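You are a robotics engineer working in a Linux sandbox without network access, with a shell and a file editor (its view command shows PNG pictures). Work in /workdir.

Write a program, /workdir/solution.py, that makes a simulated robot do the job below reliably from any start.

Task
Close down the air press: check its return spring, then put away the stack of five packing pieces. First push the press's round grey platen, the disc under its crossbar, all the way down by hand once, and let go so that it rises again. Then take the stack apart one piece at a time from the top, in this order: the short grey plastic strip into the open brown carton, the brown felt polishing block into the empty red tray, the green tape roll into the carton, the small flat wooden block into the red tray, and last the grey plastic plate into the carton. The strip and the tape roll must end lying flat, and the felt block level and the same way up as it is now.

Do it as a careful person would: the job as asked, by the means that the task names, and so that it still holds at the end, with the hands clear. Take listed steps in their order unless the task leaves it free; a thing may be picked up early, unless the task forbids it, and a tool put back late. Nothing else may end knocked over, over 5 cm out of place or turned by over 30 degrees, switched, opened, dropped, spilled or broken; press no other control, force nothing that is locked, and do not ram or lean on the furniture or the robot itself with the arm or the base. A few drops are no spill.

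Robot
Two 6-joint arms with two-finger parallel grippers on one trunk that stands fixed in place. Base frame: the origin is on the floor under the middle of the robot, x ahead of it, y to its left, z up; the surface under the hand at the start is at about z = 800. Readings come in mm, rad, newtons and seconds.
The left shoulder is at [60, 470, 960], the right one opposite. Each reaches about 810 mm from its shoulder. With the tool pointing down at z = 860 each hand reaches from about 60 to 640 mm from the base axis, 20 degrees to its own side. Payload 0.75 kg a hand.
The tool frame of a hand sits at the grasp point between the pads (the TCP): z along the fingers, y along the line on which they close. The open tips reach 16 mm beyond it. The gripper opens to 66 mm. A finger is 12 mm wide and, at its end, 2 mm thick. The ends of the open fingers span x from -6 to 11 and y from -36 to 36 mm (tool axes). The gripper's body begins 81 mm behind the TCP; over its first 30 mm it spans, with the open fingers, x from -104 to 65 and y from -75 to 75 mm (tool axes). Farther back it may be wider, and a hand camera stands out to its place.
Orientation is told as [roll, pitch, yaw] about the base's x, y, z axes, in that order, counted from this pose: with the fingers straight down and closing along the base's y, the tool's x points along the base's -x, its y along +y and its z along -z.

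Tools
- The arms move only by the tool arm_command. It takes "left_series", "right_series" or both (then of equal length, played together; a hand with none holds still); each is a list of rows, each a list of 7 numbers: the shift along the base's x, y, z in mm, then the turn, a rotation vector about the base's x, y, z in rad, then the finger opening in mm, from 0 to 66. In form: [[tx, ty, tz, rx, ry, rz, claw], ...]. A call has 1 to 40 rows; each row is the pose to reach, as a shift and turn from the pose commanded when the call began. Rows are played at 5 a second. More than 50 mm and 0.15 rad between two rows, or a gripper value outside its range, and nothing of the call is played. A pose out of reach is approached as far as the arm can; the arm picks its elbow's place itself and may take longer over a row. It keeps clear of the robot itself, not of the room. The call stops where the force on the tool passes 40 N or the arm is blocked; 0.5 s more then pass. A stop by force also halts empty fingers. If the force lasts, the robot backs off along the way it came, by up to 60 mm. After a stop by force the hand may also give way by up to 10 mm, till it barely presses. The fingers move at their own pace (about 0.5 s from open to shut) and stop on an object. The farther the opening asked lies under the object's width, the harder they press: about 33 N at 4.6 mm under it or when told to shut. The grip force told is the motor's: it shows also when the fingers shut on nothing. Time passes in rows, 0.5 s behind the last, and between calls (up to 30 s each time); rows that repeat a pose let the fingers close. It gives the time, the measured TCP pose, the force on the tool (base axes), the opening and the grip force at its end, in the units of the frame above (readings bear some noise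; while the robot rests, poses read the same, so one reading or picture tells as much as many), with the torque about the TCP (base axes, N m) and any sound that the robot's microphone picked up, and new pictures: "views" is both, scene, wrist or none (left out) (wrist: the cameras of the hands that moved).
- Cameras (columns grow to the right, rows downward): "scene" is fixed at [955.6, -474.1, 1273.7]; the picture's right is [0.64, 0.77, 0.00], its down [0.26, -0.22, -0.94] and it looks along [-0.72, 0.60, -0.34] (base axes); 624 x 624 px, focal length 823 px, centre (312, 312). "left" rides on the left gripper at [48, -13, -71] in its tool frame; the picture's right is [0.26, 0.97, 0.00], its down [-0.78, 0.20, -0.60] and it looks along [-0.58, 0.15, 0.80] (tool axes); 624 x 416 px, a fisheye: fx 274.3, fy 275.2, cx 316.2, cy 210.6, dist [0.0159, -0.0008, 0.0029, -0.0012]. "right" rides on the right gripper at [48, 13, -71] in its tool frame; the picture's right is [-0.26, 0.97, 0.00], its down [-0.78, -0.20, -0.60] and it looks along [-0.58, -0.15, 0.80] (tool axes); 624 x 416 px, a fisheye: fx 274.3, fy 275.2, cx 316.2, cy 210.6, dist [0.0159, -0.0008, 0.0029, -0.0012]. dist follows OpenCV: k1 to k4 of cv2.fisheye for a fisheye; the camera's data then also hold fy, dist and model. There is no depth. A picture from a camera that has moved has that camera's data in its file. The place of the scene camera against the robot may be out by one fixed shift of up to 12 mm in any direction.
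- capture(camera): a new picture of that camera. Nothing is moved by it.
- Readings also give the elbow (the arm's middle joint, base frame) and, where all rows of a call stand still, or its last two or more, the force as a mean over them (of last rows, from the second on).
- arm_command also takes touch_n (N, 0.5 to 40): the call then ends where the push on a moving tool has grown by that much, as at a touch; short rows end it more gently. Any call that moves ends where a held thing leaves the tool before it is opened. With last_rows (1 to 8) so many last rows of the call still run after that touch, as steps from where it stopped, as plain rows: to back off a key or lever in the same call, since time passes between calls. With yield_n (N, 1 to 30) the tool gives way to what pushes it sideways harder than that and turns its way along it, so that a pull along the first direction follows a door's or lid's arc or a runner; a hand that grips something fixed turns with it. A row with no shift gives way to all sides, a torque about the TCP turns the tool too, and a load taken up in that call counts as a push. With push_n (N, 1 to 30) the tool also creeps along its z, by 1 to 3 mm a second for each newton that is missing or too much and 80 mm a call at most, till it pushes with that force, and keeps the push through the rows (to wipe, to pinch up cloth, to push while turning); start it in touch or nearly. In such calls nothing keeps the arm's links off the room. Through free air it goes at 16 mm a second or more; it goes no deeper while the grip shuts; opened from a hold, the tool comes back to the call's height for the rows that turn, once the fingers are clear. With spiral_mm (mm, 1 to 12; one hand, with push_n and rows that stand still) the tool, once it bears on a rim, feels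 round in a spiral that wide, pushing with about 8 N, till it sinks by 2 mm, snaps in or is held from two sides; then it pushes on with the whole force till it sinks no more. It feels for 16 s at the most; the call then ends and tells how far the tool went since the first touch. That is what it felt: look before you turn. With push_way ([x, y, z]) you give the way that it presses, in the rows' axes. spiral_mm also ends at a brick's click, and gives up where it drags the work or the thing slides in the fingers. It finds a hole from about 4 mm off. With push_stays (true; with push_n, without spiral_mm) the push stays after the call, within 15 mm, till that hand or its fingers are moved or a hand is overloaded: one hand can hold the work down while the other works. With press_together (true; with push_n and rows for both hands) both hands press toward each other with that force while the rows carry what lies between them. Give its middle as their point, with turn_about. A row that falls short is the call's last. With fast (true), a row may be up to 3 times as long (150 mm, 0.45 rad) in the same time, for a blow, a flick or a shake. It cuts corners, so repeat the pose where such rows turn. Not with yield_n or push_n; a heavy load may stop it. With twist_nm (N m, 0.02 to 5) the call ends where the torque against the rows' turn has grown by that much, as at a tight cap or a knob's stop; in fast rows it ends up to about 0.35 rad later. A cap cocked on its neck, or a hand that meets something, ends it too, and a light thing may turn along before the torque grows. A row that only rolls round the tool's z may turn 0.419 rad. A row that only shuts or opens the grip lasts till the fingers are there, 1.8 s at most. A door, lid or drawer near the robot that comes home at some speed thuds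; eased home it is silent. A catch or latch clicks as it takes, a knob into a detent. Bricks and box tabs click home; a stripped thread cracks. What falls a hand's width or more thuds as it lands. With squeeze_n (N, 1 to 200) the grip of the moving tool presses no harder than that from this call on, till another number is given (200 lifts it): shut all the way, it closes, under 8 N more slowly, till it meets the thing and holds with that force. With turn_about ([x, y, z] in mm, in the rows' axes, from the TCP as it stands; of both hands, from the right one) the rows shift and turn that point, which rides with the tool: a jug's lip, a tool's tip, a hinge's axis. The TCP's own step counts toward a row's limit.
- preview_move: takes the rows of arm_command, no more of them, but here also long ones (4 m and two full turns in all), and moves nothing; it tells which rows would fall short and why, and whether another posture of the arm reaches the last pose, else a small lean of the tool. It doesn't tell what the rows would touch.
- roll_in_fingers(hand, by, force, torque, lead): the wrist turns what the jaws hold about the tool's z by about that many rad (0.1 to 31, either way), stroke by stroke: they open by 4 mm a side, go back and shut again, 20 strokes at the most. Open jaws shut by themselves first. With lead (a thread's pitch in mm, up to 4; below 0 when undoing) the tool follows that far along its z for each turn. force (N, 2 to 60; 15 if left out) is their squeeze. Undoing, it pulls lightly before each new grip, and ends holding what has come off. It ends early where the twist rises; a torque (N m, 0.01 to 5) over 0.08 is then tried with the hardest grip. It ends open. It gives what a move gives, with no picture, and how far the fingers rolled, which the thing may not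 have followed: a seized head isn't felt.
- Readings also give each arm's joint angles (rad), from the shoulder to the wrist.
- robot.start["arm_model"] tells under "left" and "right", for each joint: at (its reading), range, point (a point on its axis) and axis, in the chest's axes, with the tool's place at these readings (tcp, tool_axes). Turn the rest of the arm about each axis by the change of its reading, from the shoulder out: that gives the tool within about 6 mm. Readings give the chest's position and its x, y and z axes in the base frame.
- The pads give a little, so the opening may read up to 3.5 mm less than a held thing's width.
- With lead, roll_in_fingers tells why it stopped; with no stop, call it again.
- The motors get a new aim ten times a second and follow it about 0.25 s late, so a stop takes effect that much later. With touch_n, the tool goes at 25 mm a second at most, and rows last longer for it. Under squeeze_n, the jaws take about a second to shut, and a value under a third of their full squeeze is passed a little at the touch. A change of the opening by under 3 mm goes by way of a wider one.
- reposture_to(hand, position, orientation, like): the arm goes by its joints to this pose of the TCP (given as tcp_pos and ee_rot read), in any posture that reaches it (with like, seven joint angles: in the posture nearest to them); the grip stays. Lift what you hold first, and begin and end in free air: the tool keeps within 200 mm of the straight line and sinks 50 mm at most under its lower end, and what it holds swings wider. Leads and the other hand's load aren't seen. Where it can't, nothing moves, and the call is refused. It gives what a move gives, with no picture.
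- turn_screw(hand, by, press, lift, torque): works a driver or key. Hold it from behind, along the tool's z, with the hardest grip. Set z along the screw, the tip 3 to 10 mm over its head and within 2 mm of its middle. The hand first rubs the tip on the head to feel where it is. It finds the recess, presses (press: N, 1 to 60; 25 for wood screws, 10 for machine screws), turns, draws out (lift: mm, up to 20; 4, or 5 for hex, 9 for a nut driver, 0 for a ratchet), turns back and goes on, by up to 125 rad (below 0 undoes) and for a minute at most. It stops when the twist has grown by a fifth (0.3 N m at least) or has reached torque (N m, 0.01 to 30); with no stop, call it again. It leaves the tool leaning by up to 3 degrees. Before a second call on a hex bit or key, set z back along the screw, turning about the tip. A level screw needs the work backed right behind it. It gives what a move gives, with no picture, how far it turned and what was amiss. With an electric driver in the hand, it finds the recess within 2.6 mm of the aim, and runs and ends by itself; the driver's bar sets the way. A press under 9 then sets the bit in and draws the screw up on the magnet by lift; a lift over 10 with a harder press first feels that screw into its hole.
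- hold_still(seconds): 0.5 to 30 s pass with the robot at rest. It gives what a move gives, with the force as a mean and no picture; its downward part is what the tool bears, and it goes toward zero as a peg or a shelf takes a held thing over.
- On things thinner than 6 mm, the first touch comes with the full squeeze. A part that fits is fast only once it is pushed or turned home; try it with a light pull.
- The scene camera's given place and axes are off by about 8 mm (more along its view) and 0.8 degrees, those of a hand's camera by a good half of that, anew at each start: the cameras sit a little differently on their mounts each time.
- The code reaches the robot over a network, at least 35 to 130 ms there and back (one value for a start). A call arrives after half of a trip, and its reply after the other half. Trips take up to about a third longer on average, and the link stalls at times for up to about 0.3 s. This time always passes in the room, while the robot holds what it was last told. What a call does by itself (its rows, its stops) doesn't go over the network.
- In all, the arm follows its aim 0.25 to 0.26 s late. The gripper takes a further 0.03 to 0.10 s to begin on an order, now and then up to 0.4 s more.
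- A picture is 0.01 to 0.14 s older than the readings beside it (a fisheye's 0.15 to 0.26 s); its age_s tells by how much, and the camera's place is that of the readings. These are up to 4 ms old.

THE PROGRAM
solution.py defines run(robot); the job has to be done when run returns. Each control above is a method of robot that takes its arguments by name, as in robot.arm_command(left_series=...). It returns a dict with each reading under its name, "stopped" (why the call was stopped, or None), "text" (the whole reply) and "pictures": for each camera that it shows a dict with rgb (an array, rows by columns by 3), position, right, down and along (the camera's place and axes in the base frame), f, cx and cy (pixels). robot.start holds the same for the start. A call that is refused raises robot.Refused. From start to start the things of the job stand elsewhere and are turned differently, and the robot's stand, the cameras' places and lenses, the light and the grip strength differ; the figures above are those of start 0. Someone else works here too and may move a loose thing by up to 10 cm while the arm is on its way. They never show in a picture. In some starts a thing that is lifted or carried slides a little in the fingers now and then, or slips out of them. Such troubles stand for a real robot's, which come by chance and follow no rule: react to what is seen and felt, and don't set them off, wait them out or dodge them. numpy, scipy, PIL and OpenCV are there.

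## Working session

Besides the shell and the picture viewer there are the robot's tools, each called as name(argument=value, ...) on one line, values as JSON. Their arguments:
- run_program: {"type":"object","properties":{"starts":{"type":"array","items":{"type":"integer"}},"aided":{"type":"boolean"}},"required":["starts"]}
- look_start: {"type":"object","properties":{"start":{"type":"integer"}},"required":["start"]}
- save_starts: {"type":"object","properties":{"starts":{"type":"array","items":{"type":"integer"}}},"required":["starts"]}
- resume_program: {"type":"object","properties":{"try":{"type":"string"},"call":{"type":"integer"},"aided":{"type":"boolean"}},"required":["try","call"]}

Start 0 reads:
time: 0.0
left_tcp_pos: [262.1, 124.8, 1106.4]
left_ee_rot: [0.009, 0.007, 0.0]
left_ft_force: [0.5, -0.1, 0.7]
left_ft_torque: [0.07, -0.02, -0.02]
left_grip_width: 66.0
left_finger_force: 0.1
left_joint angles: [1.04, 0.168, 0.0, 1.203, 0.002, 1.785, 1.04]
left_elbow: [114.9, 375.9, 1245.9]
right_tcp_pos: [273.2, -97.3, 1105.5]
right_ee_rot: [-0.01, 0.007, 0.0]
right_ft_force: [-0.1, -0.5, 0.4]
right_ft_torque: [0.02, 0.03, 0.0]
right_grip_width: 66.0
right_finger_force: 0.2
right_joint angles: [1.051, 0.284, 0.0, 1.037, 0.002, 1.834, 1.049]
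right_elbow: [129.9, -347.0, 1231.1]
chest position: [0.0, -0.1, 960.0]
chest axes: [[1.0, 0.0, 0.0], [0.0, 1.0, 0.0], [0.0, 0.0, 1.0]]
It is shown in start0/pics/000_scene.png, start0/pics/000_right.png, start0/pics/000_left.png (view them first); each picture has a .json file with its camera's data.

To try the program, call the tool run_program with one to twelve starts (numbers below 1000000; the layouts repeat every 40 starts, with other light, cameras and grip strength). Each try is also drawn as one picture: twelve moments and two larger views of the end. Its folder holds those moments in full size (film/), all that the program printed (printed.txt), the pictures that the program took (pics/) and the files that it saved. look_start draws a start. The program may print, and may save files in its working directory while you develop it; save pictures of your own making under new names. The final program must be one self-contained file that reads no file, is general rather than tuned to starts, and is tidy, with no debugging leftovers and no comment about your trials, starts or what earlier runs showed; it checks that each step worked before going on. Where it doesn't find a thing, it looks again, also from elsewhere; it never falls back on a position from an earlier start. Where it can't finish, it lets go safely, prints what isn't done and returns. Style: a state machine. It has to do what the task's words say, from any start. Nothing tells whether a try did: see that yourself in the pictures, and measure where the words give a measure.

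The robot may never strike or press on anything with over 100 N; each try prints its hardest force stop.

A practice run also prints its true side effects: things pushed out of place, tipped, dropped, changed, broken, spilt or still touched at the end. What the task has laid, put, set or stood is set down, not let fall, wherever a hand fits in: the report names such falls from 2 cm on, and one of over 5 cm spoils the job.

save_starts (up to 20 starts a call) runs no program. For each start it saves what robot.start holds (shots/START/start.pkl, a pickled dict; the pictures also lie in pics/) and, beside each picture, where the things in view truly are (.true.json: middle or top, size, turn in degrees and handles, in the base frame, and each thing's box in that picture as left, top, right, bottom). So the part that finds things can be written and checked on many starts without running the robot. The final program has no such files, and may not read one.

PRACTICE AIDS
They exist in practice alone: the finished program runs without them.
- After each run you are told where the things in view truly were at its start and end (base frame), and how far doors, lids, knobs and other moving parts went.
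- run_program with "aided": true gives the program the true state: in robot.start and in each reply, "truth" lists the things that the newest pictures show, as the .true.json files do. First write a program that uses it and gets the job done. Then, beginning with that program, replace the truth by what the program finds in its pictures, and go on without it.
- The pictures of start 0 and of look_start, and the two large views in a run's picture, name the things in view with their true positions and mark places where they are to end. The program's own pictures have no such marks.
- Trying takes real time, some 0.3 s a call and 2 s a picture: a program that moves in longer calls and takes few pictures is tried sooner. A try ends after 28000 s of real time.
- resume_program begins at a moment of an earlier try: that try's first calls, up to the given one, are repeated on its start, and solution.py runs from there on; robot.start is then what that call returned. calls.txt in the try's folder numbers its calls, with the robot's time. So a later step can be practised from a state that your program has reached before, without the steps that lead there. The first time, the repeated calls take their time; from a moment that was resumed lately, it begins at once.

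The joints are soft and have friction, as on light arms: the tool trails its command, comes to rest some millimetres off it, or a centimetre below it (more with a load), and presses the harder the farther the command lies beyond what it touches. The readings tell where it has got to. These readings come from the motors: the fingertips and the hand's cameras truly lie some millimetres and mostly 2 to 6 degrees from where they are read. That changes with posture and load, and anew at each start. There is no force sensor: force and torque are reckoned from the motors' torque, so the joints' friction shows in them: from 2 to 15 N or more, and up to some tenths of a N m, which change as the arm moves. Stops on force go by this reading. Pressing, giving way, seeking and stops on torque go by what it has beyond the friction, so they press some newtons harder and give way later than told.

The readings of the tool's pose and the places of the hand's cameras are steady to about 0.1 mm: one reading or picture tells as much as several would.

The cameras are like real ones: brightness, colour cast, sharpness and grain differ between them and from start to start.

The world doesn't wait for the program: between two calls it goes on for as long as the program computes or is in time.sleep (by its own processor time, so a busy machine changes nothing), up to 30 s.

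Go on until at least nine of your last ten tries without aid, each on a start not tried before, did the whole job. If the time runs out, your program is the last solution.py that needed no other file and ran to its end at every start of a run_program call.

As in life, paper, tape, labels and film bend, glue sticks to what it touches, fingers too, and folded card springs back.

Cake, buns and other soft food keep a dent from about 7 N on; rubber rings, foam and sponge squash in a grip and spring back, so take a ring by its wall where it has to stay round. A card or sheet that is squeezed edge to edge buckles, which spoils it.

```bash
cd /workdir; ls -laR . | head -50; cat start0/pics/*.json; nproc; free -g; python3 -c "import cv2, scipy, numpy; print(cv2.__version__, scipy.__version__, numpy.__version__)"; pip list 2>/dev/null
```

```text
.:
total 16
drwxr-xr-x  4 agent agent 4096 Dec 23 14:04 .
drwxr-xr-x 22 root  root  4096 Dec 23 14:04 ..
drwxr-xr-x  2 agent agent 4096 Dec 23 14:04 pics
drwxr-xr-x  3 agent agent 4096 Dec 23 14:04 start0

./pics:
total 8
drwxr-xr-x 2 agent agent 4096 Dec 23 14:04 .
drwxr-xr-x 4 agent agent 4096 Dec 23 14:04 ..

./start0:
total 12
drwxr-xr-x 3 agent agent 4096 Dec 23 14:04 .
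drwxr-xr-x 4 agent agent 4096 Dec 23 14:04 ..
drwxr-xr-x 2 agent agent 4096 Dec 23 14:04 pics

./start0/pics:
total 1300
drwxr-xr-x 2 agent agent   4096 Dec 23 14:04 .
drwxr-xr-x 3 agent agent   4096 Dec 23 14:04 ..
-rw-r--r-- 1 agent agent    273 Jan  1  1970 000_left.json
-rw-r--r-- 1 agent agent 327640 Jan  1  1970 000_left.png
-rw-r--r-- 1 agent agent    273 Jan  1  1970 000_right.json
-rw-r--r-- 1 agent agent 365079 Jan  1  1970 000_right.png
-rw-r--r-- 1 agent agent    195 Jan  1  1970 000_scene.json
-rw-r--r-- 1 agent agent 612443 Jan  1  1970 000_scene.png
{"position": [215.1, 112.3, 1177.3], "right": [-0.2552, 0.9669, 0.0097], "down": [0.7791, 0.1996, 0.5943], "along": [0.5727, 0.1592, -0.8042], "f": 274.3, "cx": 316.2, "cy": 210.6, "fy": 275.2, "dist": [0.0159, -0.0008, 0.0029, -0.0012], "model": "fisheye", "age_s": 0.171}{"position": [225.1, -84.6, 1177.8], "right": [0.2559, 0.9666, -0.0127], "down": [0.7792, -0.1984, 0.5946], "along": [0.5721, -0.162, -0.804], "f": 274.3, "cx": 316.2, "cy": 210.6, "fy": 275.2, "dist": [0.0159, -0.0008, 0.0029, -0.0012], "model": "fisheye", "age_s": 0.238}{"position": [955.6, -474.1, 1273.7], "right": [0.641, 0.7675, 0.0], "down": [0.2645, -0.2209, -0.9387], "along": [-0.7205, 0.6018, -0.3446], "f": 822.6, "cx": 312.0, "cy": 312.0, "age_s": 0.095}2
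               total        used        free      shared  buff/cache   available
Mem:               3           0           3           0           0           3
Swap:              0           0           0
4.12.0 1.16.1 2.3.5
```

View /workdir/start0/pics/000_scene.png

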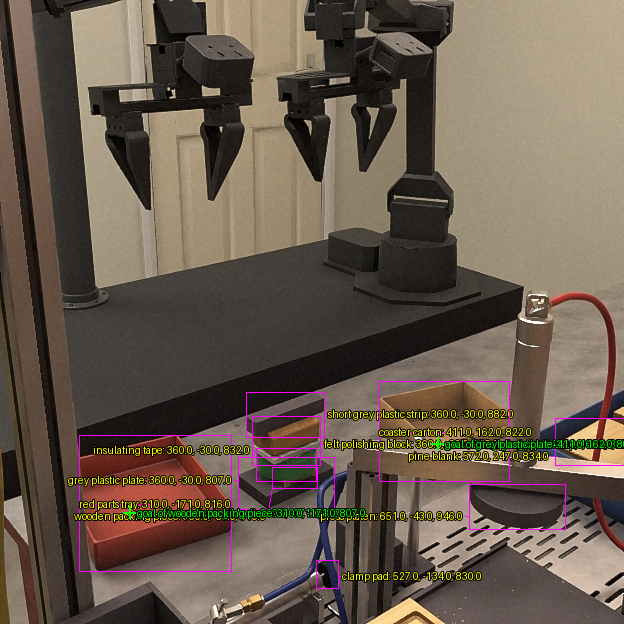

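View /workdir/start0/pics/000_right.png

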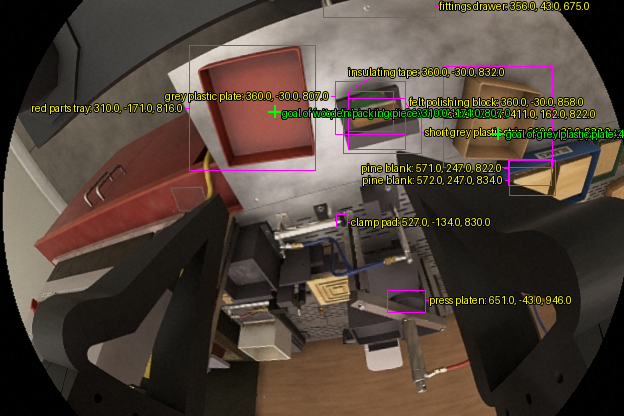

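View /workdir/start0/pics/000_left.png

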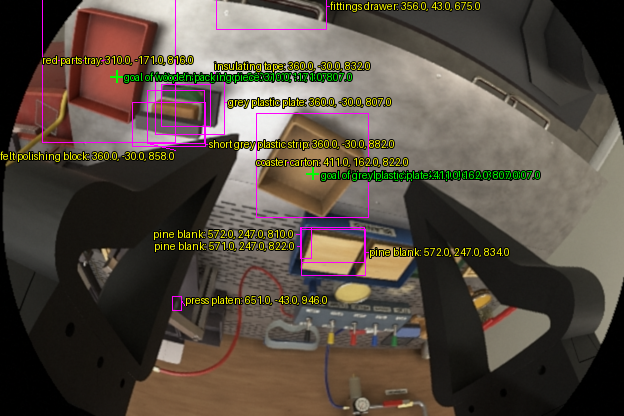

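save_starts(starts=[0,1,2,3,4,5,6,7,8,9,10,11,12,13,14,15,16,17,18,19])

```text
shots/0: start.pkl, pics/000_scene.true.json, pics/000_right.true.json, pics/000_left.true.json
shots/1: start.pkl, pics/000_scene.true.json, pics/000_right.true.json, pics/000_left.true.json
shots/2: start.pkl, pics/000_scene.true.json, pics/000_right.true.json, pics/000_left.true.json
shots/3: start.pkl, pics/000_scene.true.json, pics/000_right.true.json, pics/000_left.true.json
shots/4: start.pkl, pics/000_scene.true.json, pics/000_right.true.json, pics/000_left.true.json
shots/5: start.pkl, pics/000_scene.true.json, pics/000_right.true.json, pics/000_left.true.json
shots/6: start.pkl, pics/000_scene.true.json, pics/000_right.true.json, pics/000_left.true.json
shots/7: start.pkl, pics/000_scene.true.json, pics/000_right.true.json, pics/000_left.true.json
shots/8: start.pkl, pics/000_scene.true.json, pics/000_right.true.json, pics/000_left.true.json
shots/9: start.pkl, pics/000_scene.true.json, pics/000_right.true.json, pics/000_left.true.json
shots/10: start.pkl, pics/000_scene.true.json, pics/000_right.true.json, pics/000_left.true.json
shots/11: start.pkl, pics/000_scene.true.json, pics/000_right.true.json, pics/000_left.true.json
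shots/12: start.pkl, pics/000_scene.true.json, pics/000_right.true.json, pics/000_left.true.json
shots/13: start.pkl, pics/000_scene.true.json, pics/000_right.true.json, pics/000_left.true.json
shots/14: start.pkl, pics/000_scene.true.json, pics/000_right.true.json, pics/000_left.true.json
shots/15: start.pkl, pics/000_scene.true.json, pics/000_right.true.json, pics/000_left.true.json
shots/16: start.pkl, pics/000_scene.true.json, pics/000_right.true.json, pics/000_left.true.json
shots/17: start.pkl, pics/000_scene.true.json, pics/000_right.true.json, pics/000_left.true.json
shots/18: start.pkl, pics/000_scene.true.json, pics/000_right.true.json, pics/000_left.true.json
shots/19: start.pkl, pics/000_scene.true.json, pics/000_right.true.json, pics/000_left.true.json
```

```bash
cd /workdir; ls -la shots/0 shots/0/pics; cat shots/0/pics/000_scene.true.json; echo; cat shots/0/pics/000_right.true.json; echo; python3 -c "
import pickle
s=pickle.load(open('shots/0/start.pkl','rb'))
for k,v in s.items():
    if k=='pictures':
        for c,p in v.items(): print(c,{a:(b if a!='rgb' else b.shape) for a,b in p.items()})
    else: print(k,v)
"
```

```text
shots/0:
total 2680
drwxr-xr-x  3 agent agent    4096 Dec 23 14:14 .
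drwxr-xr-x 22 agent agent    4096 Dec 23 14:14 ..
drwxr-xr-x  2 agent agent    4096 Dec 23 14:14 pics
-rw-r--r--  1 agent agent 2730462 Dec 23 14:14 start.pkl

shots/0/pics:
total 1308
drwxr-xr-x 2 agent agent   4096 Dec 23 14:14 .
drwxr-xr-x 3 agent agent   4096 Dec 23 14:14 ..
-rw-r--r-- 1 agent agent    273 Jan  1  1970 000_left.json
-rw-r--r-- 1 agent agent 314818 Jan  1  1970 000_left.png
-rw-r--r-- 1 agent agent   2262 Jan  1  1970 000_left.true.json
-rw-r--r-- 1 agent agent    273 Jan  1  1970 000_right.json
-rw-r--r-- 1 agent agent 359848 Jan  1  1970 000_right.png
-rw-r--r-- 1 agent agent   2261 Jan  1  1970 000_right.true.json
-rw-r--r-- 1 agent agent    195 Jan  1  1970 000_scene.json
-rw-r--r-- 1 agent agent 630729 Jan  1  1970 000_scene.png
-rw-r--r-- 1 agent agent   2237 Jan  1  1970 000_scene.true.json
{"time_s": 0.0, "things": [{"name": "press platen", "centre": [651.0, -43.0, 946.0], "moves": "slides", "axis": [0.0, 0.0, -1.0], "now": -0.0, "shut_open": [0.0, 70.0], "box": [469, 484, 565, 529]}, {"name": "short grey plastic strip", "centre": [360.0, -30.0, 882.0], "size": [86.0, 18.0, 16.0], "yaw": -90.0, "tilt": 0, "foot_top_z": [874.0, 890.0], "box": [246, 392, 324, 437]}, {"name": "coaster carton", "centre": [411.0, 162.0, 822.0], "size": [118.0, 118.0, 45.0], "yaw": 75.0, "tilt": 0, "foot_top_z": [800.0, 845.0], "box": [379, 381, 509, 481]}, {"name": "felt polishing block", "centre": [360.0, -30.0, 858.0], "size": [60.0, 40.0, 32.0], "yaw": -90.0, "tilt": 0, "foot_top_z": [842.0, 874.0], "box": [252, 416, 320, 465]}, {"name": "red parts tray", "centre": [310.0, -171.0, 816.0], "size": [150.0, 130.0, 32.0], "yaw": -10.0, "tilt": 0, "foot_top_z": [800.0, 832.0], "box": [79, 435, 231, 571]}, {"name": "insulating tape", "centre": [360.0, -30.0, 832.0], "size":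 [62.0, 62.0, 19.0], "yaw": -90.0, "tilt": 0, "foot_top_z": [823.0, 842.0], "box": [256, 448, 316, 481]}, {"name": "wooden packing piece", "centre": [360.0, -30.0, 819.0], "size": [43.0, 50.0, 8.0], "yaw": -90.0, "tilt": 0, "foot_top_z": [815.0, 823.0], "box": [272, 467, 317, 488]}, {"name": "grey plastic plate", "centre": [360.0, -30.0, 807.0], "size": [87.0, 51.0, 15.0], "yaw": -90.0, "tilt": 0, "foot_top_z": [800.0, 815.0], "box": [238, 457, 334, 509]}, {"name": "clamp pad", "centre": [527.0, -134.0, 830.0], "moves": "slides", "axis": [0.0, 1.0, 0.0], "now": -0.0, "shut_open": [0.0, 30.0], "box": [316, 560, 338, 588]}, {"name": "pine blank", "centre": [572.0, 247.0, 834.0], "size": [95.0, 95.0, 12.0], "yaw": -88.0, "tilt": 0, "foot_top_z": [828.0, 840.0], "box": [555, 418, 624, 465]}, {"name": "pine blank", "centre": [571.0, 247.0, 822.0], "size": [95.0, 95.0, 12.0], "yaw": -88.0, "tilt": 0, "foot_top_z": [816.0, 828.0]}, {"name": "pine blank", "centre": [572.0, 247.0, 810.0], "size": [95.0, 95.0, 12.0], "yaw": -90.0, "tilt": 0, "foot_top_z": [804.0, 816.0]}, {"name": "fittings drawer", "centre": [356.0, 43.0, 675.0], "handles": [[186.0, 43.0, 691.0]], "moves": "slides", "axis": [-1.0, 0.0, 0.0], "now": 0.0, "shut_open": [0.0, 340.0]}]}
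{"time_s": 0.0, "things": [{"name": "press platen", "centre": [651.0, -43.0, 946.0], "moves": "slides", "axis": [0.0, 0.0, -1.0], "now": -0.0, "shut_open": [0.0, 70.0], "box": [387, 290, 425, 312]}, {"name": "short grey plastic strip", "centre": [360.0, -30.0, 882.0], "size": [86.0, 18.0, 16.0], "yaw": -90.0, "tilt": 0, "foot_top_z": [874.0, 890.0], "box": [343, 111, 421, 153]}, {"name": "coaster carton", "centre": [411.0, 162.0, 822.0], "size": [118.0, 118.0, 45.0], "yaw": 75.0, "tilt": 0, "foot_top_z": [800.0, 845.0], "box": [443, 66, 552, 167]}, {"name": "felt polishing block", "centre": [360.0, -30.0, 858.0], "size": [60.0, 40.0, 32.0], "yaw": -90.0, "tilt": 0, "foot_top_z": [842.0, 874.0], "box": [348, 98, 405, 149]}, {"name": "red parts tray", "centre": [310.0, -171.0, 816.0], "size": [150.0, 130.0, 32.0], "yaw": -10.0, "tilt": 0, "foot_top_z": [800.0, 832.0], "box": [189, 45, 315, 170]}, {"name": "insulating tape", "centre": [360.0, -30.0, 832.0], "size": [62.0, 62.0, 19.0], "yaw": -90.0, "tilt": 0, "foot_top_z": [823.0, 842.0], "box": [348, 91, 393, 131]}, {"name": "wooden packing piece", "centre": [360.0, -30.0, 819.0], "size": [43.0, 50.0, 8.0], "yaw": -90.0, "tilt": 0, "foot_top_z": [815.0, 823.0]}, {"name": "grey plastic plate", "centre": [360.0, -30.0, 807.0], "size": [87.0, 51.0, 15.0], "yaw": -90.0, "tilt": 0, "foot_top_z": [800.0, 815.0], "box": [335, 81, 405, 134]}, {"name": "clamp pad", "centre": [527.0, -134.0, 830.0], "moves": "slides", "axis": [0.0, 1.0, 0.0], "now": -0.0, "shut_open": [0.0, 30.0], "box": [336, 214, 347, 227]}, {"name": "pine blank", "centre": [572.0, 247.0, 834.0], "size": [95.0, 95.0, 12.0], "yaw": -88.0, "tilt": 0, "foot_top_z": [828.0, 840.0], "box": [509, 160, 555, 195]}, {"name": "pine blank", "centre": [571.0, 247.0, 822.0], "size":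 [95.0, 95.0, 12.0], "yaw": -88.0, "tilt": 0, "foot_top_z": [816.0, 828.0], "box": [508, 159, 551, 185]}, {"name": "pine blank", "centre": [572.0, 247.0, 810.0], "size": [95.0, 95.0, 12.0], "yaw": -90.0, "tilt": 0, "foot_top_z": [804.0, 816.0]}, {"name": "fittings drawer", "centre": [356.0, 43.0, 675.0], "handles": [[186.0, 43.0, 691.0]], "moves": "slides", "axis": [-1.0, 0.0, 0.0], "now": 0.0, "shut_open": [0.0, 340.0], "box": [323, -38, 435, 17]}]}
stopped None
text time: 0.0
left_tcp_pos: [262.1, 124.8, 1106.4]
left_ee_rot: [0.009, 0.007, 0.0]
left_ft_force: [0.5, -0.1, 0.7]
left_ft_torque: [0.07, -0.02, -0.02]
left_grip_width: 66.0
left_finger_force: 0.1
left_joint angles: [1.04, 0.168, 0.0, 1.203, 0.002, 1.785, 1.04]
left_elbow: [114.9, 375.9, 1245.9]
right_tcp_pos: [273.2, -97.3, 1105.5]
right_ee_rot: [-0.01, 0.007, 0.0]
right_ft_force: [-0.1, -0.5, 0.4]
right_ft_torque: [0.02, 0.03, 0.0]
right_grip_width: 66.0
right_finger_force: 0.2
right_joint angles: [1.051, 0.284, 0.0, 1.037, 0.002, 1.834, 1.049]
right_elbow: [129.9, -347.0, 1231.1]
chest position: [0.0, -0.1, 960.0]
chest axes: [[1.0, 0.0, 0.0], [0.0, 1.0, 0.0], [0.0, 0.0, 1.0]]
time 0.0
left_tcp_pos [262.1, 124.8, 1106.4]
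left_ee_rot [0.009, 0.007, 0.0]
left_ft_force [0.5, -0.1, 0.7]
left_ft_torque [0.07, -0.02, -0.02]
left_grip_width 66.0
left_finger_force 0.1
left_joint angles [1.04, 0.168, 0.0, 1.203, 0.002, 1.785, 1.04]
left_elbow [114.9, 375.9, 1245.9]
right_tcp_pos [273.2, -97.3, 1105.5]
right_ee_rot [-0.01, 0.007, 0.0]
right_ft_force [-0.1, -0.5, 0.4]
right_ft_torque [0.02, 0.03, 0.0]
right_grip_width 66.0
right_finger_force 0.2
right_joint angles [1.051, 0.284, 0.0, 1.037, 0.002, 1.834, 1.049]
right_elbow [129.9, -347.0, 1231.1]
chest position [0.0, -0.1, 960.0]
chest axes [[1.0, 0.0, 0.0], [0.0, 1.0, 0.0], [0.0, 0.0, 1.0]]
scene {'position': array([ 955.6, -474.1, 1273.7]), 'right': array([0.641 , 0.7675, 0.    ]), 'down': array([ 0.2645, -0.2209, -0.9387]), 'along': array([-0.7205,  0.6018, -0.3446]), 'f': 822.6, 'cx': 312.0, 'cy': 312.0, 'age_s': 0.095, 'rgb': (624, 624, 3)}
right {'position': array([ 225.1,  -84.6, 1177.8]), 'right': array([ 0.2559,  0.9666, -0.0127]), 'down': array([ 0.7792, -0.1984,  0.5946]), 'along': array([ 0.5721, -0.162 , -0.804 ]), 'f': 274.3, 'cx': 316.2, 'cy': 210.6, 'fy': 275.2, 'dist': array([ 0.0159, -0.0008,  0.0029, -0.0012]), 'model': 'fisheye', 'age_s': 0.238, 'rgb': (416, 624, 3)}
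left {'position': array([ 215.1,  112.3, 1177.3]), 'right': array([-0.2552,  0.9669,  0.0097]), 'down': array([0.7791, 0.1996, 0.5943]), 'along': array([ 0.5727,  0.1592, -0.8042]), 'f': 274.3, 'cx': 316.2, 'cy': 210.6, 'fy': 275.2, 'dist': array([ 0.0159, -0.0008,  0.0029, -0.0012]), 'model': 'fisheye', 'age_s': 0.171, 'rgb': (416, 624, 3)}
arm_model {'left': {'at': [1.04039, 0.16685, 0.0, 1.20183, 0.00175, 1.78477, 1.03969], 'range': [[-3.05433, 3.05433], [-1.81514, 1.22173], [0.0, 0.0], [0.03491, 3.10669], [-3.05433, 3.05433], [-1.8326, 2.19911], [-3.05433, 3.05433]], 'point': [[60.0, 470.0, -48.0], [60.0, 470.0, 0.0], [60.0, 470.0, 0.0], [114.9, 376.4, 285.9], [214.0, 207.4, 326.1], [263.6, 122.9, 346.2], [262.8, 123.8, 241.4]], 'axis': [[0.0, 0.0, -1.0], [0.8626, 0.5059, 0.0], [0.0, 0.0, 0.0], [0.8626, 0.5059, 0.0], [-0.4956, 0.845, -0.2007], [0.8628, 0.5056, -0.0017], [0.0075, -0.0094, 0.9999]], 'slides': [False, False, False, False, False, False, False], 'tcp': [262.2, 124.7, 146.4], 'tool_axes': [[-1.0, 0.0003, 0.0067], [0.0003, 1.0, 0.0094], [-0.0067, 0.0094, -0.9999]]}, 'right': {'at': [1.05069, 0.28397, 0.0, 1.03725, 0.00157, 1.83399, 1.04964], 'range': [[-3.05433, 3.05433], [-1.81514, 1.22173], [0.0, 0.0], [0.03491, 3.10669], [-3.05433, 3.05433], [-1.8326, 2.19911], [-3.05433, 3.05433]], 'point': [[60.0, -470.0, -48.1], [60.0, -470.0, 0.0], [60.0, -470.0, 0.0], [130.2, -347.5, 271.3], [226.5, -179.3, 320.7], [274.6, -95.2, 345.4], [273.8, -96.4, 240.7]], 'axis': [[0.0, 0.0, 1.0], [-0.8678, 0.4969, 0.0], [0.0, 0.0, 0.0], [-0.8678, 0.4969, 0.0], [0.4815, 0.8409, 0.2471], [-0.868, 0.4966, 0.0015], [-0.008, -0.011, -0.9999]], 'slides': [False, False, False, False, False, False, False], 'tcp': [273.1, -97.4, 145.7], 'tool_axes': [[-1.0, -0.0007, 0.0073], [-0.0008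, 0.9999, -0.011], [-0.0073, -0.011, -0.9999]]}}
```

save_starts(starts=[20,21,22,23,24,25,26,27,28,29])

```text
shots/20: start.pkl, pics/000_scene.true.json, pics/000_right.true.json, pics/000_left.true.json
shots/21: start.pkl, pics/000_scene.true.json, pics/000_right.true.json, pics/000_left.true.json
shots/22: start.pkl, pics/000_scene.true.json, pics/000_right.true.json, pics/000_left.true.json
shots/23: start.pkl, pics/000_scene.true.json, pics/000_right.true.json, pics/000_left.true.json
shots/24: start.pkl, pics/000_scene.true.json, pics/000_right.true.json, pics/000_left.true.json
shots/25: start.pkl, pics/000_scene.true.json, pics/000_right.true.json, pics/000_left.true.json
shots/26: start.pkl, pics/000_scene.true.json, pics/000_right.true.json, pics/000_left.true.json
shots/27: start.pkl, pics/000_scene.true.json, pics/000_right.true.json, pics/000_left.true.json
shots/28: start.pkl, pics/000_scene.true.json, pics/000_right.true.json, pics/000_left.true.json
shots/29: start.pkl, pics/000_scene.true.json, pics/000_right.true.json, pics/000_left.true.json
```

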